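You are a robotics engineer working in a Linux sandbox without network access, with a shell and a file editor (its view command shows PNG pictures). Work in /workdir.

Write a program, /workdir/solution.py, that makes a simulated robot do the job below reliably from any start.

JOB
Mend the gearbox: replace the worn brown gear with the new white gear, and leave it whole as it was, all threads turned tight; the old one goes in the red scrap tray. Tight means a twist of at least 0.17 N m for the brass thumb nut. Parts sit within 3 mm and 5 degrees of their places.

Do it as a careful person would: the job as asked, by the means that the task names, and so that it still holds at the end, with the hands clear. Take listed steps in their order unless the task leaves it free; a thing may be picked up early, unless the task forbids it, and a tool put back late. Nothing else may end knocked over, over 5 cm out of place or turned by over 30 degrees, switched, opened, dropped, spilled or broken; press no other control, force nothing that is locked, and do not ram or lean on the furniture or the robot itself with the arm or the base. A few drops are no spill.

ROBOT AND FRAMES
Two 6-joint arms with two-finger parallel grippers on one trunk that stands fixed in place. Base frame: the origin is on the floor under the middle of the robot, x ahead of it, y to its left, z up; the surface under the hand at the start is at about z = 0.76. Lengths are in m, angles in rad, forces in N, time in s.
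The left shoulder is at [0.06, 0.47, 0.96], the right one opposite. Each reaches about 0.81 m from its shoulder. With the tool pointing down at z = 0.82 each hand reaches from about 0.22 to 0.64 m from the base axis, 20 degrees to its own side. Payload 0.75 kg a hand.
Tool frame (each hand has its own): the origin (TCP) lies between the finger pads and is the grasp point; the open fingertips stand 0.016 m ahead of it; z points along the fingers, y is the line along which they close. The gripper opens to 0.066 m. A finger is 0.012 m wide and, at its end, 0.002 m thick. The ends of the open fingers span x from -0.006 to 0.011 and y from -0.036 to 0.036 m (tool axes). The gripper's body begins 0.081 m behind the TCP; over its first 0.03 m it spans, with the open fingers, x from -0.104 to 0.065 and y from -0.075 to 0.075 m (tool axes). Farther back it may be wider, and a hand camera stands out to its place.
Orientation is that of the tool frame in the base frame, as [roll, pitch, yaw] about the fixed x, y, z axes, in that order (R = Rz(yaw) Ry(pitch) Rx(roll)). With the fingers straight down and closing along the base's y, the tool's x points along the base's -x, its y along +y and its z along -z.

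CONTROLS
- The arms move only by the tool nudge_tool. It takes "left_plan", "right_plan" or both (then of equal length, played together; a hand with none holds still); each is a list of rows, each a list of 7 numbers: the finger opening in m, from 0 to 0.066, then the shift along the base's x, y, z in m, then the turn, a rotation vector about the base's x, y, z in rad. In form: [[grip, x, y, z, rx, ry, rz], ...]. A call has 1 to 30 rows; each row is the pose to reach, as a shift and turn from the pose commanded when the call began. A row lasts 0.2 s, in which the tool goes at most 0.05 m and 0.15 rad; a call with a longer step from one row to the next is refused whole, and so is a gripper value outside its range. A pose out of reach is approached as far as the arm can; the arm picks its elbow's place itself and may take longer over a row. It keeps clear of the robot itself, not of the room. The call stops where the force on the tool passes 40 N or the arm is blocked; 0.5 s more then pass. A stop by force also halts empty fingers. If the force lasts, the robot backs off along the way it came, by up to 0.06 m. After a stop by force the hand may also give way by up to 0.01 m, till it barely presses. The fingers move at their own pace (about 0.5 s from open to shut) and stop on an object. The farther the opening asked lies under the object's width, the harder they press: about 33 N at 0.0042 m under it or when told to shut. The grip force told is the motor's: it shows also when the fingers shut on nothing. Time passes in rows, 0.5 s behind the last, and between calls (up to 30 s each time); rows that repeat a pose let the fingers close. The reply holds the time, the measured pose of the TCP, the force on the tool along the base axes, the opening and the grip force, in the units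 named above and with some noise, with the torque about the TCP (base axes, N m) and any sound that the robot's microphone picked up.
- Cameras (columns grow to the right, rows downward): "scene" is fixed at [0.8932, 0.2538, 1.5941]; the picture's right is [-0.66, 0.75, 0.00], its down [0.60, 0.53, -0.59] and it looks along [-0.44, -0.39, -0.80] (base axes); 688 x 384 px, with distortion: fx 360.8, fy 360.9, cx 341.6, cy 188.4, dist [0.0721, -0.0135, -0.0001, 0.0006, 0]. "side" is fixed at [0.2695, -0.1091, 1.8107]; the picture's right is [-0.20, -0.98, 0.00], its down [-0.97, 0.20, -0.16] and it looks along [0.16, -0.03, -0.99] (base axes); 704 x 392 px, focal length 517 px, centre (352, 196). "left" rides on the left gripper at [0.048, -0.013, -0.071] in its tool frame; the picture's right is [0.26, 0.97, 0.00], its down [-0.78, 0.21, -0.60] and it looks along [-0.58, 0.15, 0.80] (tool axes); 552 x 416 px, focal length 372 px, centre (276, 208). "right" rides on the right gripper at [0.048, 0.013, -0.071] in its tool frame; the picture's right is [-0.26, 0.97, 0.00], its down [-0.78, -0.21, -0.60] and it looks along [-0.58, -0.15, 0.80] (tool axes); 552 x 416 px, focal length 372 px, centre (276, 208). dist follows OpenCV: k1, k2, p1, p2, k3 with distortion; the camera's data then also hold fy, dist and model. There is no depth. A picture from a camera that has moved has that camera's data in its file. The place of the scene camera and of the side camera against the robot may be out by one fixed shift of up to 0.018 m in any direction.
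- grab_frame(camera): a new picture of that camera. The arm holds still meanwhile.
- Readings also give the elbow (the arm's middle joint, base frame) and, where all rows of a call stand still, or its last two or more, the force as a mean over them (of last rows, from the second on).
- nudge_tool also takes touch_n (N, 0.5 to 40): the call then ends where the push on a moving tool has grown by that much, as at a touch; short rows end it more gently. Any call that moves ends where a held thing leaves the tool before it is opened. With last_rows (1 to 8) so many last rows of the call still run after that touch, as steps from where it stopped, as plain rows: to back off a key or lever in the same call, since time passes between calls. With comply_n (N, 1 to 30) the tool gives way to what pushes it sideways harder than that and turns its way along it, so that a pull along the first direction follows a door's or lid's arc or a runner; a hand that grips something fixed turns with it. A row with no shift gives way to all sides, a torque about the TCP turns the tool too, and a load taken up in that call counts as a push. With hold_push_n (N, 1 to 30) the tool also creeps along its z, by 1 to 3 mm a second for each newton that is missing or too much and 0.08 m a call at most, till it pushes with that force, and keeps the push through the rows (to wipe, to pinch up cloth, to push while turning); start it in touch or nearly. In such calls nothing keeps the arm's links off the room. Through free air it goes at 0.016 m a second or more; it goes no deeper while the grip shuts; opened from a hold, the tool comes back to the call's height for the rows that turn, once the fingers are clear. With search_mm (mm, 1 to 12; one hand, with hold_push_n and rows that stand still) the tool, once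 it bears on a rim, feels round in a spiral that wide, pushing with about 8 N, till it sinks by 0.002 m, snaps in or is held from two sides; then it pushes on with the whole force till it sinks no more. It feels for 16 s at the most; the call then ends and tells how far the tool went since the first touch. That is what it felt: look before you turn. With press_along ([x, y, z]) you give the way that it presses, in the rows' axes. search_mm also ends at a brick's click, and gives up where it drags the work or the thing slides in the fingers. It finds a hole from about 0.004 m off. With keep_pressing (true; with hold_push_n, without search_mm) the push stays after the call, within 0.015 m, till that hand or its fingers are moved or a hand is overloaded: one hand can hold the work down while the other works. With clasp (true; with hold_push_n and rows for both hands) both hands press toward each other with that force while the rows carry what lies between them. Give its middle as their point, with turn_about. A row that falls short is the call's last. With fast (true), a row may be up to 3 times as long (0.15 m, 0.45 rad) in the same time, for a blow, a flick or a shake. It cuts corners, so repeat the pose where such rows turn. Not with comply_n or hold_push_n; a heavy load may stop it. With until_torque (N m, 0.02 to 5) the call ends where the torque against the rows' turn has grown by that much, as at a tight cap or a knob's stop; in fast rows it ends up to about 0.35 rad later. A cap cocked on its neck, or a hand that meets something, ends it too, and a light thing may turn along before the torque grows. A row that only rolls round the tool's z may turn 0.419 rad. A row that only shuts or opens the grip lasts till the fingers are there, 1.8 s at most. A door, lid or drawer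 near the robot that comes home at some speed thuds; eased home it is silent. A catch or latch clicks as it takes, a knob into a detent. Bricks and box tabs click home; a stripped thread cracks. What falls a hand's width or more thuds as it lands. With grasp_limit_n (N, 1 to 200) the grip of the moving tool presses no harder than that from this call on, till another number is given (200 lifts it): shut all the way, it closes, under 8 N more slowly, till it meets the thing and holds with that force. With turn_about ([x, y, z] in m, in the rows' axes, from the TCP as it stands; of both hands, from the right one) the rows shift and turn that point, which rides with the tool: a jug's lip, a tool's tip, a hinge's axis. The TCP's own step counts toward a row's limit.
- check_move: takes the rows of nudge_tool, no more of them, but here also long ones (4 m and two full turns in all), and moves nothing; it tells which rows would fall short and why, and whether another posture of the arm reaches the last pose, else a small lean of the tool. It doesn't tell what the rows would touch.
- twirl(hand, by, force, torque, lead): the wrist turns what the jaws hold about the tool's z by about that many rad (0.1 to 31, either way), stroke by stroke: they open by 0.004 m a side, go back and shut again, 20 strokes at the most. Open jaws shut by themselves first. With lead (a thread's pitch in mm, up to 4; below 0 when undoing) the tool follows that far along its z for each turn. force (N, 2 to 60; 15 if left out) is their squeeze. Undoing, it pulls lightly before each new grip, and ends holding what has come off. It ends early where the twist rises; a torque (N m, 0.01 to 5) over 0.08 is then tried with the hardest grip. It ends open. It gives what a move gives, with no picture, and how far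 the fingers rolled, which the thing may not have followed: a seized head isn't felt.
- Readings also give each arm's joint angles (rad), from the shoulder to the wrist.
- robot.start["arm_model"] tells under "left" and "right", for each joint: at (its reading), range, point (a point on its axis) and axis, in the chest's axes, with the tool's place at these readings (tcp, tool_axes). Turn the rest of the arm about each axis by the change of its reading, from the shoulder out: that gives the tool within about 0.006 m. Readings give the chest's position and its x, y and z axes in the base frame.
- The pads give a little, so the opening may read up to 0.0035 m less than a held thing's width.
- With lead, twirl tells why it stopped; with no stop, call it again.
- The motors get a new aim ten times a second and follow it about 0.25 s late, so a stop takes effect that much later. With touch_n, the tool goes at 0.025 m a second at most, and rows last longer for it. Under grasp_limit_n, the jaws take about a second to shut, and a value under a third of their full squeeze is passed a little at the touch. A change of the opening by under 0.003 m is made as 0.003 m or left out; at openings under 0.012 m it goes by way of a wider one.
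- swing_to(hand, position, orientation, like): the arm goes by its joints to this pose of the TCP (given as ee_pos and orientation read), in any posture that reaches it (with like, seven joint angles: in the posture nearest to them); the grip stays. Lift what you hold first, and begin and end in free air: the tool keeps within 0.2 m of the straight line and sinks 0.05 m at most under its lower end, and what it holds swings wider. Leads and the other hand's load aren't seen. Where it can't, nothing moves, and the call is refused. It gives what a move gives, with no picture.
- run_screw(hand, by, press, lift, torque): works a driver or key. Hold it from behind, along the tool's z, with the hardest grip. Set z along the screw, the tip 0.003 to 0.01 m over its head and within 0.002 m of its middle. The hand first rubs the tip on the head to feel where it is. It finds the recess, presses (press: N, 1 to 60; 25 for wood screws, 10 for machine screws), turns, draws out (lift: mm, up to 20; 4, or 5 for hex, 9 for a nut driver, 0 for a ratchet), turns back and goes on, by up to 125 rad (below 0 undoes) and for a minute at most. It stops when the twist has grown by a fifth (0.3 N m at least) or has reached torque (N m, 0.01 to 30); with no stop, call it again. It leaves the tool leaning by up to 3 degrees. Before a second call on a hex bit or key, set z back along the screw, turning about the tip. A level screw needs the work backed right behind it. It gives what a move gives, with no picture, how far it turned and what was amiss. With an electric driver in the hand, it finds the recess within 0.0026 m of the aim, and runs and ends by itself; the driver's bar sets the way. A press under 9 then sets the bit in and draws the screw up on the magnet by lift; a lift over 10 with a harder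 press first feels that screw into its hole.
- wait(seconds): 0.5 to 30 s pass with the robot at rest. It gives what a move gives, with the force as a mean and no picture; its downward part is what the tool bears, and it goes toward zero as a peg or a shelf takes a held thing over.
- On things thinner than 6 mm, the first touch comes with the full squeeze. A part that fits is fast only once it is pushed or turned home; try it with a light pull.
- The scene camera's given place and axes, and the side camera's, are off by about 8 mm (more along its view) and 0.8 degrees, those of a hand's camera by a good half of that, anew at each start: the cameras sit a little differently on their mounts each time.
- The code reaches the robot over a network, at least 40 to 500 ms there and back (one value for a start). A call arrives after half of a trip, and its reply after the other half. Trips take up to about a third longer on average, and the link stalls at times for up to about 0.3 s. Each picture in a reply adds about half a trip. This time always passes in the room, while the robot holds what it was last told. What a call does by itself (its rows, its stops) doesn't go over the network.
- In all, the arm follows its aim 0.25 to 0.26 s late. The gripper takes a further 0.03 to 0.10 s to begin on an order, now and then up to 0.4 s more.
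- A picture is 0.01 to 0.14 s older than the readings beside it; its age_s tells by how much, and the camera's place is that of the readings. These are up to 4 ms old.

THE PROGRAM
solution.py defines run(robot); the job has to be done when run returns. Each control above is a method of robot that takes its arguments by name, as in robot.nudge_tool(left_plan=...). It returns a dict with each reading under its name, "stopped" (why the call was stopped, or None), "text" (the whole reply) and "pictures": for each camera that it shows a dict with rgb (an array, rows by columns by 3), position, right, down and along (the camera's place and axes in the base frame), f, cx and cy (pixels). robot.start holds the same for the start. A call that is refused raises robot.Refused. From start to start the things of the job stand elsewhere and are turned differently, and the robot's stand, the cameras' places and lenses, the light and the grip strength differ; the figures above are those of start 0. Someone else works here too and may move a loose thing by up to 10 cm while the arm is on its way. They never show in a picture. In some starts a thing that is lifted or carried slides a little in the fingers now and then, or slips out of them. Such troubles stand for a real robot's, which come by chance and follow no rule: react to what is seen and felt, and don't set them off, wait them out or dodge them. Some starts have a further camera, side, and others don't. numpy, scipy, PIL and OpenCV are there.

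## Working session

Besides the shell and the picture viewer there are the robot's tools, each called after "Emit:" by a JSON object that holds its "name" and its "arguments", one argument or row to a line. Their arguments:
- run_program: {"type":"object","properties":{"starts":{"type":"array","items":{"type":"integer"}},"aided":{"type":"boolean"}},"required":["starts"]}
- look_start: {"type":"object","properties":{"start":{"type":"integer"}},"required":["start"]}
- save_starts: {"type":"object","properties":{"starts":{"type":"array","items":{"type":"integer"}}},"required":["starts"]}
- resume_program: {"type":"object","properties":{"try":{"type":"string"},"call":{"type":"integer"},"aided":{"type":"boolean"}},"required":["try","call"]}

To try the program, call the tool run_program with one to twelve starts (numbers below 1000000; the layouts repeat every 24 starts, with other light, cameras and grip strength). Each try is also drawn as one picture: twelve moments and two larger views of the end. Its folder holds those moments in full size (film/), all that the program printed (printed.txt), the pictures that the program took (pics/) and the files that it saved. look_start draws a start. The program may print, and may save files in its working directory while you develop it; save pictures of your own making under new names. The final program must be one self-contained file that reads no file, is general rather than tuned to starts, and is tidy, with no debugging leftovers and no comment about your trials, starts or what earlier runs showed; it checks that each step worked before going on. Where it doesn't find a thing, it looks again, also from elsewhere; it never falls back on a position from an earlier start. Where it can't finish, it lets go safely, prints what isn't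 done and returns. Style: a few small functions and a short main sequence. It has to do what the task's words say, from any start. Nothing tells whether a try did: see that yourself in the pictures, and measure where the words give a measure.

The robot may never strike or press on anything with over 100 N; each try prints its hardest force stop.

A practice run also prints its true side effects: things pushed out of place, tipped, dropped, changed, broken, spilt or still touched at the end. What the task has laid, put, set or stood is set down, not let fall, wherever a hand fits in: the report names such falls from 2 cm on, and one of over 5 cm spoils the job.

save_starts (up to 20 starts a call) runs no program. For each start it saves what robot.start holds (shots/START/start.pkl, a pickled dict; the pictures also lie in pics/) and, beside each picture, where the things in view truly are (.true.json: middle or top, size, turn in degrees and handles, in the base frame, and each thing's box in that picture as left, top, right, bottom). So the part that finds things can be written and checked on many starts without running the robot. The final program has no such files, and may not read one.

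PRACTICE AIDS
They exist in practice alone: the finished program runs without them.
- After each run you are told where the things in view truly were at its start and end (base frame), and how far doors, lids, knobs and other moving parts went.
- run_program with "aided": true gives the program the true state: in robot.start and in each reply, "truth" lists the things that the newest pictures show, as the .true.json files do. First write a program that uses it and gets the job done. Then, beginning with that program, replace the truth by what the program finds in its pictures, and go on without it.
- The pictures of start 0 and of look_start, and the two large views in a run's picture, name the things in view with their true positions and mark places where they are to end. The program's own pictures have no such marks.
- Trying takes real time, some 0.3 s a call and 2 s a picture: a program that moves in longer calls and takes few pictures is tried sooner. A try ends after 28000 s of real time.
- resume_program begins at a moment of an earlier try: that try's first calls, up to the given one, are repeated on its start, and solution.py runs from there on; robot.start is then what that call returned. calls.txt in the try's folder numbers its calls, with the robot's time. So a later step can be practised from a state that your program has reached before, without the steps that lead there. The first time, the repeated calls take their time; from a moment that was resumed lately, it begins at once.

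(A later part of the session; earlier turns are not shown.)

```bash
cd /workdir && ls && wc -l src/*.py && cat src/a_geometry.py src/b_view.py
```

```text
build.py
core.py
exp.py
lg.sh
lib2.py
mont.py
mv.py
old
pics
plot.py
runs
shots
solution.py
src
start0
tools.py
v
vis0.py
  208 src/a_geometry.py
  123 src/b_view.py
  226 src/c_hand.py
  279 src/d_find.py
  402 src/e_job.py
  107 src/z_dev.py
 1345 total
"""Swaps the gearbox's worn gear for the new one and puts the gearbox together again.

Things are found by fitting their edges to the hand cameras' pictures. Poses are 4x4 matrices in
the base frame; shapes are written in mm. The gearbox's frame lies on top of its cover, with x
toward the motor. A part's frame lies at the foot of its bore.
"""
import re

import cv2
import numpy as np
from numpy.linalg import inv, norm
from scipy.optimize import least_squares
from scipy.spatial import ConvexHull
from scipy.spatial.transform import Rotation

MM = 0.001
TABLE = 0.76
CARRY = 0.935  # height of the tool at which a held part clears the gearbox


class Unfinished(Exception):
    """A step could not be done."""


class Setback(Exception):
    """A step went wrong and is worth another go."""


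# ---------------------------------------------------------------- poses

def pose(rotation=np.eye(3), place=(0, 0, 0)):
    result = np.eye(4)
    result[:3, :3], result[:3, 3] = rotation, place
    return result


def shift(x=0.0, y=0.0, z=0.0):
    return pose(place=(x, y, z))


def turn(x=0.0, y=0.0, z=0.0):
    return pose(Rotation.from_rotvec([x, y, z]).as_matrix())


def twist(vector):
    return shift(*vector[:3]) @ turn(*vector[3:])


def untwist(frame):
    return np.r_[frame[:3, 3], Rotation.from_matrix(frame[:3, :3]).as_rotvec()]


def apply(frame, points):
    return np.asarray(points) @ frame[:3, :3].T + frame[:3, 3]


def gap(start, end):
    """Shift and rotation vector, along the base's axes, from one pose to another."""
    return np.r_[end[:3, 3] - start[:3, 3], untwist(end @ inv(start))[3:]]


def heading(frame):
    return np.arctan2(frame[1, 0], frame[0, 0])


def tilt(frame):
    return np.arccos(np.clip(frame[2, 2], -1, 1))


def level(frame):
    return shift(*frame[:3, 3]) @ turn(z=heading(frame))


def at_height(frame, z):
    return shift(z=z - frame[2, 3]) @ frame


def wrap(angle):
    return (angle + np.pi) % (2 * np.pi) - np.pi


DOWN = turn(y=np.pi)


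# ---------------------------------------------------------------- shapes

def segment(a, b, step=2.0):
    """Points along a straight edge, each followed by the edge's direction."""
    a, b = np.array(a, float), np.array(b, float)
    count = max(1, int(norm(b - a) / step))
    points = a + np.outer((np.arange(count) + 0.5) / count, b - a)
    return np.hstack([points * MM, np.tile((b - a) / norm(b - a), (count, 1))])


def contour(corners, z, step=2.0):
    return np.vstack([segment((*corners[i - 1], z), (*corners[i], z), step) for i in range(len(corners))])


def oblong(x0, x1, y0, y1):
    return [(x0, y0), (x1, y0), (x1, y1), (x0, y1)]


def circle(radius, x=0.0, count=16):
    return [(x + radius * np.cos(a), radius * np.sin(a)) for a in np.arange(count) * 2 * np.pi / count]


def ring(radius, z, x=0.0):
    count = max(12, int(radius * 3.2))
    return contour(circle(radius / np.cos(np.pi / count), x, count), z, 100)


def solid(points, grow=-0.4):
    """The planes that bound the convex hull of some points."""
    planes = np.unique(ConvexHull(np.array(points) * MM).equations.round(6), axis=0)
    return planes - [0, 0, 0, grow * MM]


def prism(corners, z0, z1):
    return solid([(*corner, z) for corner in corners for z in (z0, z1)])


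def hidden(eye, points, solids):
    result = np.zeros(len(points), bool)
    for planes in solids:
        rate = (points - eye) @ planes[:, :3].T + 1e-12
        crossing = -(planes[:, :3] @ eye + planes[:, 3]) / rate
        enter = np.where(rate < 0, crossing, -np.inf).max(1)
        leave = np.where(rate > 0, crossing, np.inf).min(1)
        result |= (enter < leave) & (enter < 1) & (leave > 0)
    return result


class Shape:
    """Sharp edges, upright cylinders (x, radius, z0, z1), the solids that can hide them, and rounded
    rims (x, radius, z), of which only the far half makes an edge."""

    def __init__(self, edges=(), posts=(), solids=(), rims=()):
        self.edges, self.posts, self.solids, self.rims = list(edges), list(posts), list(solids), list(rims)

    def __add__(self, other):
        return Shape(self.edges + other.edges, self.posts + other.posts, self.solids + other.solids,
                     self.rims + other.rims)

    def moved(self, x, z):
        return Shape([edge + [x * MM, 0, z * MM, 0, 0, 0] for edge in self.edges],
                     [(at + x, radius, z0 + z, z1 + z) for at, radius, z0, z1 in self.posts],
                     [planes @ shift(-x * MM, 0, -z * MM) for planes in self.solids],
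                     [(at + x, radius, top + z) for at, radius, top in self.rims])

    def outline(self, eye):
        """The edges that show from a point of view."""
        edges = list(self.edges)
        for x, radius, z0, z1 in self.posts:
            way = eye[:2] / MM - [x, 0]
            spread = np.arccos(min(1, radius / (norm(way) + 1e-9)))
            for angle in np.arctan2(way[1], way[0]) + np.array([spread, -spread]):
                flank = x + radius * np.cos(angle), radius * np.sin(angle)
                edges.append(segment((*flank, z0), (*flank, z1)))
        for x, radius, z in self.rims:
            rim = ring(radius, z, x)
            edges.append(rim[(rim[:, :2] - [x * MM, 0]) @ (eye[:2] - [x * MM, 0]) < 0])
        edges = np.vstack(edges)
        return edges[~hidden(eye, edges[:, :3], self.solids)]


def drum(radius, z0, z1):
    return Shape([ring(radius, z0), ring(radius, z1)], [(0, radius, z0, z1)], [prism(circle(radius), z0, z1)])


def pin(x, radius, top):
    return Shape([ring(2, top, x)], [(x, radius, -37, top - 2)], [prism(circle(radius, x), -40, top - 1)])


def finger_edges(width):
    lines = [((0.5, -0.07, 17.2), (8, 0.08, 17.5), 0.9), ((10, 4.13, 12), (19.1, 24.9, -35), 1.7),
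             ((-2.78, 0.46, 12), (-20, 5.2, -35), 1.7)]
    return Shape([segment(*[(x, side * (width / MM / 2 + y), z) for x, y, z in (a, b)], step)
                  for a, b, step in lines for side in (1, -1)])


def finger_solids(width):
    cuts = (17.5, (0, 8.5), 1.5), (12, (-3, 10.2), 4.2), (-55, (-28, 23), 34)
    return [solid([(x, side * (width / MM / 2 + y), z) for z, xs, thick in cuts for x in xs for y in (0, thick)], 0.5)
            for side in (1, -1)]


TEETH = [(radius * np.cos(angle), radius * np.sin(angle)) for k in range(28)
         for radius, angle in zip((16, 17.95, 17.95, 16), (k + np.array([-0.4, -0.16, 0.16, 0.4])) * np.pi / 14)]
ARROW = [(-38.8, 1.94), (-20.8, 1.94), (-20.8, 6.7), (-9.2, 0), (-20.8, -6.7), (-20.8, -1.94), (-38.8, -1.94)]
LID = oblong(-65.6, 49.6, -28.05, 28.05)
CASE = oblong(-57.6, 57.6, -28.05, 28.05)
PLATE = oblong(-75.4, 186, -44.3, 75.8)

GEAR = drum(8, 9, 21) + Shape([ring(3.16, 21), contour(TEETH, 9)], solids=[prism(circle(15.5), 0, 9)])
COLLAR = drum(10, 0, 12) + Shape([ring(3.3, 12)])
NUT = drum(6, 0, 9) + drum(12.45, 9, 19.2) + Shape([ring(3.07, 19.2)])
KNOB = Shape([ring(6.7, 0), ring(10.65, 16.2)], [(0, 6.7, 0, 15), (0, 10.7, 16.5, 24.5)],
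             [prism(circle(6.7), 0, 17), prism(circle(10.7), 16.2, 25)], [(0, 10.6, 25.1)])
COVER = Shape([contour(LID, 30, 2.3), contour(ARROW, 30.5)] + [ring(3.55, 30, x) for x in (-54, 0, 38)],
              solids=[prism(LID, 0, 30)])
FRAME = (Shape([contour(PLATE, -79, 4.2), contour(CASE, -42, 3.8)],
               solids=[prism(CASE, -42, -38), prism(oblong(88, 200, -30, 60), -79, 30),
                       prism(oblong(57, 90, 8, 32), -46, -22)])
         + pin(8, 3, 30) + pin(46, 2.85, 12) + pin(-46, 2.85, 12))
RIM = Shape([contour(oblong(-57.5, 57.5, -28, 28), -30, 2.3), contour(oblong(-55.5, 55.5, -26, 26), -30, 2.3),
             ring(2.3, -29, -21.3)],
            solids=[prism(oblong(-57.5, 57.5, y - 1, y + 1), -42, -30) for y in (-27, 27)]
            + [prism(oblong(x - 1, x + 1, -28, 28), -42, -30) for x in (-56.5, 56.5)])


# ---------------------------------------------------------------- pictures

FREE = np.array([8 * MM] * 3 + [0.05] * 3)  # how far a fit may stray from its guess
UPRIGHT = np.array([5 * MM] * 3 + [0.003, 0.003, 0.05])


class View:
    """A hand camera's picture, with the camera's pose and the solids that stand in its way."""

    def __init__(self, picture, camera, blinds):
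        self.rgb, self.focal = picture["rgb"], picture["f"]
        self.centre = np.array([picture["cx"], picture["cy"]]) - 0.5
        self.camera, self.blinds = camera, blinds
        self.tone = cv2.GaussianBlur(np.sqrt(self.rgb.astype(np.float32) + 8), (0, 0), 0.7)
        self.ridges = None

    def pixel(self, points):
        return points[:, :2] / points[:, 2:] * self.focal + self.centre

    def shows(self, points):
        """Which points (camera's axes) lie in the picture, above the gripper's rail, and unhidden."""
        spot = self.pixel(points)
        inside = (points[:, 2] > 0.02) & (spot > 3).all(1) & (spot < [self.rgb.shape[1] - 4, 300]).all(1)
        inside[inside] = ~hidden(np.zeros(3), points[inside], self.blinds)
        return inside

    def colours(self, points, solids=()):
        """The colours at points of the base frame, NaN where they don't show."""
        local = apply(inv(self.camera), points)
        seen = self.shows(local)
        seen[seen] = ~hidden(self.camera[:3, 3], points[seen], solids)
        column, row = self.pixel(local[seen]).round().astype(int).T
        result = np.full(points.shape, np.nan, np.float32)
        result[seen] = cv2.medianBlur(self.rgb, 3)[row, column] + 4.0
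        return result

    def edges(self, shape, local):
        """A shape's visible edge points, their pixels and their normals in the picture."""
        edges = shape.outline(inv(local)[:3, 3])
        edges = edges[self.shows(apply(local, edges[:, :3]))]
        spot = self.pixel(apply(local, edges[:, :3]))
        along = self.pixel(apply(local, edges[:, :3] + 1e-4 * edges[:, 3:])) - spot
        return edges[:, :3], spot, along[:, ::-1] * [1, -1] / (norm(along, axis=1, keepdims=True) + 1e-12)

    def share_shown(self, shape, frame):
        local = inv(self.camera) @ frame
        return self.shows(apply(local, shape.outline(inv(local)[:3, 3])[:, :3])).mean()

    def nearest_edges(self, spot, normal, reach):
        """The picture's edge next to each pixel, along its normal, and how far it can be trusted."""
        steps = np.arange(-reach - 1, reach + 1.01, 0.5)
        profile = 0
        for aside in (-1.2, 0, 1.2):
            probe = spot[:, None] + steps[:, None] * normal[:, None] + aside * normal[:, None, ::-1] * [-1, 1]
            profile = profile + cv2.remap(self.tone, probe.astype(np.float32), None, cv2.INTER_LINEAR,
                                          borderMode=cv2.BORDER_REPLICATE) / 3
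        slope = norm(profile[:, 2:] - profile[:, :-2], axis=2)
        peak = (slope[:, 1:-1] >= slope[:, :-2]) & (slope[:, 1:-1] > slope[:, 2:])
        merit = np.minimum(slope[:, 1:-1], 1.2) * peak * np.exp(-0.75 * (steps[2:-2] / reach) ** 2)
        best = merit.argmax(1)
        a, b, c = (slope[np.arange(len(best)), best + k] for k in range(3))
        offset = steps[best + 2] + 0.5 * np.clip(0.5 * (a - c) / np.minimum(a - 2 * b + c, -1e-6), -1, 1)
        return spot + offset[:, None] * normal, np.clip((b - 0.12) / 0.4, 0, 1) * (merit.max(1) > 0)

    def fit(self, shape, guess, slack=FREE, reaches=(8, 5, 3, 2, 2)):
        """Refines a pose; also gives the share of the shape's edges that the picture bears out."""
        local = start = inv(self.camera) @ guess
        prior = np.diag(1 / slack ** 2)
        for reach in reaches:
            points, spot, normal = self.edges(shape, local)
            if len(points) < 20:
                return guess, 0.0
            found, trust = self.nearest_edges(spot, normal, reach)
            for k in range(4):
                seen = apply(local, points)
                miss = ((self.pixel(seen) - found) * normal).sum(1)
                pull = np.c_[normal, -(normal * seen[:, :2]).sum(1) / seen[:, 2]] * self.focal / seen[:, 2:]
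                pull = pull @ local[:3, :3]
                slopes = np.hstack([pull, np.cross(points, pull)])
                scale = max(0.6, reach / (1.5 + k))
                weighted = slopes.T * trust / (1 + (miss / scale) ** 2) ** 2 / scale ** 2
                local = local @ twist(-np.linalg.solve(weighted @ slopes + prior,
                                                       weighted @ miss + prior @ untwist(inv(start) @ local)))
        good = (abs(miss) < 0.8) & (trust > 0.3)
        self.matches = points[good], found[good], normal[good]
        return self.camera @ local, good.sum() / (len(good) + 5)

    def ridge_maps(self):
        """For eight directions, how strongly an edge runs near each pixel."""
        if self.ridges is None:
            across, down = cv2.Sobel(self.tone, -1, 1, 0) / 8, cv2.Sobel(self.tone, -1, 0, 1) / 8
            slopes = [np.minimum(norm(across * np.cos(a) + down * np.sin(a), axis=2), 0.6)
                      for a in np.arange(8) * np.pi / 8]
            self.ridges = [np.pad(cv2.GaussianBlur(cv2.dilate(np.maximum(slopes[k] - 0.7 * slopes[k - 4], 0),
                                                              np.ones((5, 5))), (0, 0), 2), 100) for k in range(8)]
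        return self.ridges

    def sweep(self, shape, guess, reach):
        """Moves a guess across the picture, by up to so many pixels, to where its edges fit best."""
        local = inv(self.camera) @ guess
        points, spot, normal = self.edges(shape, local)
        if len(points) < 20:
            return guess
        ways = np.round(np.arctan2(normal[:, 1], normal[:, 0]) * 8 / np.pi).astype(int) % 8
        ridges, size = self.ridge_maps(), 2 * reach + 1
        score = sum(ridges[way][v:v + size, u:u + size]
                    for (u, v), way in zip(spot.round().astype(int) + 100 - reach, ways))
        down, across = np.array(np.unravel_index(score.argmax(), score.shape)) - reach
        scale = apply(local, points)[:, 2].mean() / self.focal
        return self.camera @ shift(across * scale, down * scale) @ local

    def match(self, shape, guesses, reach, slack=FREE):
        """The best fit that can be had from any of the guesses."""
        fits = [self.fit(shape, self.sweep(shape, guess @ turn(z=phase), reach), slack)
                for guess in guesses for phase in ((0, 0.075, 0.15) if shape is GEAR else (0,))]
        return max(fits, key=lambda fit: fit[1])

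    def track(self, shape, guess, slack=FREE, reach=30):
        """Fits a shape that should be about where it was."""
        near = self.fit(shape, guess, slack)
        return near if near[1] > 0.72 else max(near, self.match(shape, [guess], reach, slack), key=lambda fit: fit[1])
```

```bash
cd /workdir && cat src/c_hand.py
```

```text
# ---------------------------------------------------------------- arms

WRIST = 0.2  # from the wrist's centre to the tool
REACH = 0.581  # how far from the shoulder the wrist's centre is taken for fine work
PLAY = np.array([0.011, 0.034, 0.03, 0.006, -0.009, 0.012])  # joint travel that overcomes friction
EASE = np.array([0.004, 0, 0, 0.002, 0, 0.004])  # joint travel that stops the creep after a move
STILL = np.zeros(6)


def ramp(start, end, step=0.04, angle=0.13):
    count = int(np.ceil(max(1, norm((end - start)[:3]) / step, norm((end - start)[3:]) / angle)))
    return [start + (end - start) * k / count for k in range(1, count + 1)]


class Hand:
    """One arm with its gripper and camera. Poses are true ones, as far as it is calibrated."""

    def __init__(self, robot, side):
        self.robot, self.side, self.reply = robot, side, robot.start
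        self.model = robot.start["arm_model"][side]
        self.chest = shift(*robot.start["chest position"])
        self.shoulder = apply(self.chest, self.model["point"][1])
        self.sign = k = 1 if side == "left" else -1
        axes = [[0.2561 * k, -0.776, -0.5763], [0.9666, 0.2047 * k, 0.1539 * k], [-0.0014 * k, -0.5965, 0.8026]]
        self.mount = self.drawn_mount = pose(Rotation.from_matrix(axes).as_matrix(), (0.0485, -0.0125 * k, -0.0709))
        self.offsets = np.zeros(6)  # of the joints from their readings
        self.axis = self.read[:3, 2]  # the commanded direction of the fingers
        self.opening = 0.066
        self.other, self.resting = None, True
        self.part = self.hold = None  # what it holds, and that part's pose in the tool's frame

    def reading(self, name):
        return np.array(self.reply[f"{self.side}_{name}"])

    @property
    def joints(self):
        return np.delete(self.reading("joint angles"), 2)

    @property
    def roll(self):
        return -self.sign * (self.joints[5] + self.offsets[5])

    @property
    def width(self):
        return float(self.reading("gripper_width"))

    @property
    def read(self):
        return pose(Rotation.from_euler("xyz", self.reading("orientation")).as_matrix(), self.reading("ee_pos"))

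    @property
    def tool(self):
        return self.correction(self.joints, self.offsets) @ self.read

    def correction(self, joints, offsets):
        return self.forward(joints + offsets)[0] @ inv(self.forward(joints)[0])

    def forward(self, joints):
        """The tool's pose and Jacobian at these joint angles."""
        frame, hinges = self.chest, []
        for k, angle in zip((0, 1, 3, 4, 5, 6), joints):
            axis, point = np.array(self.model["axis"][k]), np.array(self.model["point"][k])
            axis = axis / norm(axis)
            hinges.append((frame[:3, :3] @ axis, apply(frame, point)))
            frame = frame @ shift(*point) @ turn(*axis * (angle - self.model["at"][k])) @ shift(*-point)
        frame = frame @ pose(Rotation.from_matrix(np.array(self.model["tool_axes"]).T).as_matrix(), self.model["tcp"])
        axes, points = np.array(hinges).transpose(1, 0, 2)
        return frame, np.hstack([np.cross(axes, frame[:3, 3] - points), axes]).T

    def inverse(self, target):
        """The joint readings at which the tool has this pose."""
        joints = self.joints
        for _ in range(60):
            frame, slopes = self.forward(joints)
            step = np.linalg.solve(slopes.T @ slopes + 1e-5 * np.eye(6), slopes.T @ gap(frame, target))
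            joints = joints + step * min(1, 0.2 / (abs(step).max() + 1e-12))
            if abs(step).max() < 1e-5:
                break
        return np.r_[joints[:5], wrap(joints[5])] - self.offsets

    def way_to(self, target):
        return gap(self.read, self.forward(self.inverse(target))[0])

    def radius(self, points):
        return norm(np.asarray(points)[..., :2] - self.shoulder[:2], axis=-1)

    def stretch(self, target):
        return norm(apply(target, (0, 0, -WRIST)) - self.shoulder)

    def facing(self, place):
        """The tool pointing down at a place, with its wrist unrolled."""
        x, y = np.asarray(place)[:2] - self.shoulder[:2]
        return shift(*place) @ turn(z=np.arctan2(y, x)) @ DOWN

    def viewpoint(self, place, distance, roll=0.0, lean=0.0, aside=0.0):
        """A pose within reach from which the camera sees a place between the fingers."""
        sight = apply(self.mount, np.array([0, -0.25, 1]) * distance)
        for more in np.arange(0, 0.9, 0.05):
            target = self.facing(place) @ turn(-aside, -lean - more) @ turn(z=roll) @ shift(*-sight)
            if self.stretch(target) < 0.57:
                break
        return target

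    def send(self, rows, openings=None, **options):
        """Plays rows of shifts and turns and tells why they were stopped, if they were."""
        plan = [[float(opening), *map(float, row)] for opening, row in zip(openings or [self.opening] * 30, rows)]
        self.reply = self.robot.nudge_tool(**{f"{self.side}_plan": plan}, **options)
        stop = self.reply["stopped"] or ""
        number = re.search(r"row (\d+)", stop)
        last = rows[min(int(number.group(1)), len(rows)) - 1] if number else rows[-1]
        if "the measured one" in stop:
            self.reply = self.robot.wait(seconds=0.5)
        self.axis = self.read[:3, 2] if "the measured one" in stop else apply(turn(*last[3:]), self.axis)
        if self.part and self.width < self.part.width - 5 * MM:
            raise Setback(f"the {self.part.name} slipped out of the fingers")
        return stop

    def swing(self, target):
        """Goes by the joints, which also makes the commanded pose a known one."""
        joints = self.inverse(target)
        frame = self.forward(joints)[0]
        self.reply = self.robot.swing_to(hand=self.side, position=frame[:3, 3].tolist(),
                                         orientation=Rotation.from_matrix(frame[:3, :3]).as_euler("xyz").tolist(),
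                                         like=np.insert(joints, 2, 0).tolist())
        self.axis = frame[:3, 2]

    def go(self, *targets, step=0.04, **options):
        """Moves through poses, to within some millimetres."""
        rows = [STILL]
        for target in targets:
            rows += ramp(rows[-1], self.way_to(target), step)
        rows, done, stop = rows[1:] + rows[-1:], STILL, ""
        while rows and not stop:
            stop = self.send([gap(twist(done), twist(row)) for row in rows[:30]], **options)
            rows, done = rows[30:], rows[:30][-1]
        return stop

    def raised(self, target):
        """A pose, lifted to a height that clears everything and drawn in to where that can be reached."""
        target = at_height(target, max(CARRY, target[2, 3]))
        inward = (self.shoulder - target[:3, 3]) * [1, 1, 0]
        return shift(*inward / norm(inward) * max(0, self.stretch(target) - 0.588)) @ target

    def travel(self, target):
        """Moves to a pose by way of a height that clears everything, once the other hand is out of the way."""
        if not self.other.resting:
            self.other.rest()
        self.resting = False
        if abs(self.inverse(target)[5] - self.joints[5]) > 2:
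            self.go(self.raised(self.tool))
            self.swing(self.raised(shift(z=0.02) @ self.raised(target)))
            self.go(target)
        else:
            self.go(self.raised(self.tool), self.raised(target), target)
        if norm(gap(self.tool, target)[:3]) > 0.04:
            raise Setback(f"the {self.side} arm doesn't get where it should")

    def slack(self, way):
        """The move that takes up the friction of the three big joints toward the given directions."""
        frame, slopes = self.forward(self.joints)
        torque = -(slopes[:3] + np.cross(slopes[3:].T, -WRIST * frame[:3, 2]).T).T @ self.reading("force")
        lever = self.radius(apply(frame, (0, 0, -WRIST))) / 0.5
        wanted = np.array([0, -0.7 * lever, -0.15]) + np.array([0.5, 2.1 * lever, 1.2]) * way[:3]
        return slopes[:, :3] @ (wanted - torque[:3]) * 0.0068

    def relax(self):
        self.send([self.slack(STILL)] * 3)

    def line(self, target, step=0.004):
        """A short straight move that allows for the joints' friction."""
        start = self.slack(np.clip((self.inverse(target) - self.joints) / 0.008, -1, 1))
        end = start + self.way_to(target)
        step = max(step, norm((end - start)[:3]) / 24)
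        return self.send(ramp(STILL, start) + ramp(start, end, step) + [end] * 2)

    def settle(self, target, again=False):
        """Comes to a pose with every joint moving its usual way, so that friction leaves the same error."""
        slopes = self.forward(self.inverse(target))[1]
        end = self.way_to(target) + (slopes @ EASE if again else self.slack(np.ones(6)))
        back = end - slopes @ PLAY
        self.send(ramp(STILL, back, 0.03) + [back] + ramp(back, end, 0.008) + [end] * 2 + [end - slopes @ EASE] * 2)

    def servo(self, target, measure, sideways, upward, again=False):
        """Settles on a pose, and again for as long as measure() gives one that is too far off."""
        for k in range(6):
            self.settle(target, again or k > 0)
            target = measure()
            miss = gap(self.tool, target)
            if norm(miss[:2]) < sideways * (1 + k / 4) and abs(miss[2]) < upward * (1 + k / 4):
                break
        return target

    def rolling(self, angle, step=0.415):
        count = int(np.ceil(abs(angle) / step)) or 1
        return [np.r_[0, 0, 0, self.axis * angle * k / count] for k in range(1, count + 1)]

    def roll_to(self, angle):
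        rows = self.rolling(angle - self.roll)
        self.send(rows + rows[-1:])

    def grip(self, opening):
        self.opening = opening
        self.send([STILL] * 2, grasp_limit_n=200)

    def look(self):
        picture = self.robot.grab_frame(camera=self.side)["pictures"][self.side]
        return View(picture, self.tool @ self.mount, [planes @ self.mount for planes in finger_solids(self.width)])

    def look_at(self, place, distance, **attitude):
        self.travel(self.viewpoint(place, distance, **attitude))
        return self.look()

    def find_fingers(self, view):
        """Tells the camera's seat on the gripper from where the fingers show."""
        blinds, view.blinds = view.blinds, []
        shape, slack = finger_edges(self.width), np.repeat([5 * MM, 0.01], 3)
        guesses = [view.camera @ shift(z=depth * MM) @ inv(self.mount) for depth in range(-15, 16, 3)]
        tool, share = view.fit(shape, view.match(shape, guesses, 40, slack)[0], slack, (2, 2))
        view.blinds = blinds
        return (inv(tool) @ view.camera, view.matches) if share > 0.7 else (self.mount, None)

    def rest(self):
        self.travel(self.facing((0.3, 0.52 * self.sign, 1.03)))
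        self.resting = True
```

```bash
cd /workdir && cat src/d_find.py
```

```text
# ---------------------------------------------------------------- finding things

class Part:
    """A part of the gearbox. Its measures, in mm, are: the opening at which it is held, how low on
    it the fingertips may go, its place in the gearbox, and its height when it rests on its pin's tip."""

    def __init__(self, name, shape, width, floor, x, seat, tip, radius, fitted=True):
        self.name, self.shape, self.fitted = name, shape, fitted
        self.width, self.floor, self.x, self.seat, self.tip, self.radius = (
            np.array([width, floor, x, seat, tip, radius]) * MM)
        self.opening = 0.066 if shape is COVER else 0.036
        self.pose = None  # where it was last seen off the gearbox

    def grasp(self, roll=0.0, lean=0.0):
        """The tool's pose in the part's frame."""
        frame = turn(z=roll) @ DOWN @ turn(y=lean) @ shift(z=-12 * MM)
        tips = apply(frame, np.array([(-3, 0, 17.4), (9, 0, 17.4)]) * MM)
        return shift(z=self.floor + 1.2 * MM - tips[:, 2].min()) @ frame


class Gearbox:
    def __init__(self):
        self.pose = None
        self.knob = Part("knob", KNOB, 20.3, 8.5, 8, 18, 30, 11)
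        self.nuts = [Part("thumb nut", NUT, 23.5, 5.5, x, 0, 12, 12.5) for x in (46, -46)]
        self.cover = Part("cover", COVER, 55.1, 11.4, 8, -30, 2, 28)
        self.collar = Part("collar", COLLAR, 17.4, 0, 8, -17, 30, 10)
        self.worn = Part("worn gear", GEAR, 13.9, 9, 8, -38, 30, 17.6)
        self.new = Part("new gear", GEAR, 13.9, 9, 8, -38, 30, 17.6, fitted=False)
        self.parts = [self.knob, *self.nuts, self.cover, self.collar, self.worn, self.new]

    def shape(self, unsure=None):
        """What shows of the gearbox as it is now; an unsure part only hides things."""
        shape = FRAME if self.cover.fitted else FRAME + RIM
        for part in self.parts:
            if part.fitted:
                plain = part is unsure or part.shape is GEAR
                shape += (Shape(solids=part.shape.solids) if plain else part.shape).moved(part.x / MM, part.seat / MM)
        return shape

    def on_pin(self, part, z):
        return self.pose @ shift(part.x, 0, z)

    def solids(self):
        """Its bulk, in the base frame."""
        bulk = self.shape().solids + [prism(PLATE, -86, -79), prism(CASE, -79, -42)]
        return [planes @ inv(self.pose) for planes in bulk]

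    def ridge(self):
        """Points on its highest parts."""
        points = [(x, y, 30) for x in range(90, 190, 20) for y in (0, 20, 40)] + [(8, 0, 44), (46, 0, 19), (-46, 0, 19)]
        return apply(self.pose, np.array(points) * MM)


class Chart:
    """The table from above, as some pictures show it."""
    STEP = 0.003

    def __init__(self, height=TABLE):
        x, y = np.meshgrid(np.arange(0.14, 0.7, self.STEP), np.arange(-0.86, 0.86, self.STEP), indexing="ij")
        self.points = np.stack([x, y, 0 * x + height], -1)
        self.layers = np.zeros((0, *self.points.shape), np.float32)

    def add(self, view, solids=()):
        layer = view.colours(self.points.reshape(-1, 3), solids).reshape(1, *self.points.shape)
        self.layers = np.vstack([self.layers, layer])
        return self

    def cell(self, points):
        index = ((np.asarray(points)[..., :2] - self.points[0, 0, :2]) / self.STEP).round().astype(int)
        return tuple(np.moveaxis(np.clip(index, 0, np.array(self.points.shape[:2]) - 1), -1, 0))

    def tints(self):
        """Redness and hue, which the light's strength doesn't change."""
        red, green, blue = np.moveaxis(self.layers, -1, 0)
        return np.log(red / green), (green - blue) / np.maximum(red - blue, 1)

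    def wood(self):
        """The tints of the bare table."""
        redness, hue = self.tints()
        brown = (redness > 0.3) & (hue > 0.15)
        return np.median(redness[brown]), np.median(hue[brown])

    def bare(self):
        (redness, hue), wood = self.tints(), self.wood()
        mask = ((abs(redness - wood[0]) < 0.17) & (hue > 0.5 * wood[1])).any(0)
        return cv2.morphologyEx(mask.astype(np.uint8), cv2.MORPH_CLOSE, np.ones((4, 4)))

    def room(self, mask):
        """How far each cell lies from the nearest one outside a mask."""
        return cv2.distanceTransform(np.pad(mask, 1), cv2.DIST_L2, 5)[1:-1, 1:-1] * self.STEP

    def patches(self, mask):
        """Middle, short and long side, heading and filled share of a mask's patches, largest first."""
        mask = cv2.morphologyEx(mask.any(0).astype(np.uint8), cv2.MORPH_OPEN, np.ones((3, 3)))
        mask = cv2.morphologyEx(mask, cv2.MORPH_CLOSE, np.ones((7, 7)))
        found = []
        for border in sorted(cv2.findContours(mask, cv2.RETR_EXTERNAL, cv2.CHAIN_APPROX_SIMPLE)[0],
                             key=cv2.contourArea, reverse=True):
            (column, row), sides, angle = cv2.minAreaRect(border)
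            found.append((self.points[0, 0] + np.array([row, column, 0]) * self.STEP, *np.sort(sides) * self.STEP,
                          -np.radians(angle), cv2.contourArea(border) / (np.prod(sides) + 1)))
        return found

    def blobs(self, radius):
        """Places where something about this wide stands out from its ground, plainest first."""
        unseen = np.isnan(self.layers[-1, ..., 0])
        filled = np.where(unseen[..., None], np.nanmedian(self.layers[-1], axis=(0, 1)), self.layers[-1])
        lab = cv2.cvtColor(np.sqrt(filled * 250).clip(0, 255).astype(np.uint8), cv2.COLOR_RGB2LAB)
        size = radius / self.STEP
        contrast = (lab.astype(np.float32) - cv2.medianBlur(lab, int(2.5 * size) * 2 + 1)) * np.float32([0.5, 1, 1])
        score = norm(cv2.GaussianBlur(contrast, (0, 0), size / 2), axis=2) * ~unseen
        peaks = (score >= cv2.dilate(score, np.ones((int(size) * 2 + 1,) * 2))) & (score > 5)
        return self.points[peaks][np.argsort(-score[peaks])]


def nearest(hands, place):
    return min(hands, key=lambda hand: hand.radius(place))


def blue_patch(view):
    chart = Chart(TABLE + 0.007).add(view)
    patches = chart.patches(chart.layers[..., 2] > 1.2 * chart.layers[..., 0])
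    return patches[0] if patches and patches[0][2] > 0.06 else None


def spot_gearbox(view, box):
    """Looks for the gearbox, on its blue plate, anywhere in a picture."""
    patch = blue_patch(view)
    if patch is None:
        return None, 0.0
    guesses = [shift(*patch[0][:2], TABLE + 0.086) @ turn(z=patch[3] + quarter * np.pi / 2 + nudge) @ shift(-0.055, -0.016)
               for quarter in range(4) for nudge in (-0.12, 0, 0.12)]
    shape = box.shape()
    fits = [view.match(shape, [guess], 60, 2 * FREE) for guess in guesses]
    return max(((found, share * min(1, 1.6 * view.share_shown(shape, found))) for found, share in fits),
               key=lambda fit: fit[1])


def find_gearbox(hands, box, first=()):
    """Searches the table for the gearbox."""
    for place in [*first, *[(x, y, TABLE) for x in (0.48, 0.36, 0.6) for y in (-0.12, 0.12, -0.4, 0.4)]]:
        hand = nearest(hands, place)
        for distance in (0.36, 0.33, 0.3):
            view = hand.look_at(place, distance)
            patch = blue_patch(view)
            if patch is None:
                break
            found, share = spot_gearbox(view, box)
            if share > 0.72:
                box.pose = level(found)
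                return
            place = patch[0]
    raise Unfinished("the gearbox can't be found")


def sight(view, box, unsure=None):
    """Brings the gearbox's pose up to date from a close picture, if that shows it well."""
    found, share = view.track(box.shape(unsure), box.pose, UPRIGHT)
    if share > 0.58:
        box.pose = level(found)
    return share > 0.58


CALIBRATION = [(0.24, 0, 0.1, 0, 0.066), (0.18, -0.9, 0.1, 0.1, 0.05), (0.2, -1.5, 0.3, -0.15, 0.066),
               (0.22, 0, 0.4, 0.2, 0.04), (0.2, 1.5, 0.3, 0.15, 0.066), (0.18, 0.9, 0.1, -0.2, 0.05),
               (0.17, 0, 0, 0, 0.066)]


def calibrate(hand, box):
    """Finds the joints' offsets and the camera's seat by looking at the gearbox from several sides."""
    sights, fingers = [], []
    for distance, roll, lean, aside, hand.opening in CALIBRATION:
        view = hand.look_at(box.pose[:3, 3], distance, roll=roll, lean=lean, aside=aside)
        matches = hand.find_fingers(view)[1]
        found, share = view.track(box.shape(), box.pose, reach=80)
        fingers += [(view, *matches)] if matches else []
        if share > 0.55:
            sights.append((hand.joints, hand.read, inv(view.camera) @ found))
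            adjust(hand, box, sights, fingers)
    if len(sights) < 4:
        raise Setback("the gearbox doesn't show well")


def adjust(hand, box, sights, fingers):
    def unpack(x):
        return x[:6], hand.drawn_mount @ twist(x[6:12]), shift(*x[12:15]) @ start @ turn(z=x[15])

    def errors(x):
        offsets, mount, frame = unpack(x)
        result = [x[:12] / np.repeat([0.03, 0.03, 6 * MM, 0.012], 3), [(frame[2, 3] - TABLE - 0.086) / (3 * MM)]]
        for joints, read, seen in sights:
            miss = untwist(inv(frame) @ hand.correction(joints, offsets) @ read @ mount @ seen)
            result.append(miss / np.repeat([0.4 * MM, 0.002], 3))
        for view, points, found, normal in fingers:
            result.append(((view.pixel(apply(inv(mount), points)) - found) * normal).sum(1) / 3)
        return np.concatenate(result)

    start = box.pose
    hand.offsets, hand.mount, box.pose = unpack(least_squares(errors, np.zeros(16), loss="soft_l1", x_scale=0.01).x)


def survey(hand, box):
    """Charts the table within the hand's reach."""
    chart = Chart()
    hand.opening = 0.066
    for x, y in ((0.46, 0.1), (0.5, 0.38), (0.42, 0.64), (0.33, 0.62), (0.33, 0.38), (0.33, 0.14), (0.34, -0.06)):
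        chart.add(hand.look_at((x, y * hand.sign, TABLE), 0.33, lean=-0.2), box.solids())
    return chart


def red_square(chart, wood):
    redness, hue = chart.tints()
    for middle, short, long, _, filled in chart.patches((redness > 0.3) & (hue < 0.45 * wood[1])):
        if 0.098 < short and long < min(0.145, short + 0.022) and filled > 0.8:
            return middle
    return None


def around(place, *radii):
    """A place and places in rings about it."""
    return [np.array(place)] + [place + radius * np.array([np.cos(a), np.sin(a), 0])
                                for radius in radii for a in np.arange(6) * np.pi / 3]


def find_tray(hand, box, wood, near):
    chart = Chart(TABLE + 0.014)
    for place in around(near, 0.07, 0.16):
        middle = red_square(chart.add(hand.look_at(place, 0.3, lean=-0.2), box.solids()), wood)
        if middle is not None:
            return middle
    raise Unfinished("the scrap tray can't be found")


def postures(part, place):
    """Ways in which a part may stand at a place."""
    foot = shift(*place[:2], TABLE + 0.004)
    if part.shape is COVER:
        return [foot @ turn(z=a) @ shift(8 * MM, 0, -0.004) for a in np.arange(24) * np.pi / 12]
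    if part.shape is GEAR:
        leans = [turn()] + [turn(0.38 * np.cos(a), 0.38 * np.sin(a)) for a in np.arange(8) * np.pi / 4]
        return [foot @ lean for lean in leans]
    return [foot]


def looks_white(view, found):
    face = view.colours(apply(found, np.array([(*corner, 9) for corner in circle(12.5)]) * MM))
    return not np.isnan(face).all() and np.nanmedian(face.min(1) / face.max(1)) > 0.56


def spot_part(view, box, part):
    """Looks for a part anywhere in a picture."""
    best = None, 0.55
    places = Chart(TABLE + 0.015).add(view, box.solids()).blobs(part.radius)
    for place in places[norm(places - view.camera[:3, 3], axis=1) < 1.7 * (view.camera[2, 3] - TABLE)][:5]:
        found, share = view.match(part.shape, postures(part, place), 30 if part.shape is COVER else 12)
        if share > best[1] and abs(found[2, 3] - TABLE - 0.004) < 0.02 and (
                part.shape is not GEAR or looks_white(view, found) == (part is box.new)):
            best = found, share
    return best[0]


def find_part(hands, box, part):
    """Searches for a loose part, first where it was last seen."""
    places = [] if part.pose is None else around(at_height(part.pose, TABLE)[:3, 3], 0.1)
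    places += sorted(((x, y, TABLE) for x in (0.33, 0.47) for y in np.arange(-0.64, 0.7, 0.16)),
                     key=lambda place: norm(place - apply(box.pose, (-0.2, -0.05, 0))))
    for place in places:
        hand = nearest(hands, place) if hands[0].radius(place) > 0.6 else hands[0]
        hand.opening = 0.066
        found = spot_part(hand.look_at(place, 0.25), box, part)
        if found is not None:
            found = spot_part(hand.look_at(found[:3, 3], 0.2 if part.shape is COVER else 0.15), box, part)
        if found is not None:
            part.pose = found
            return
    raise Unfinished(f"the {part.name} can't be found")
```

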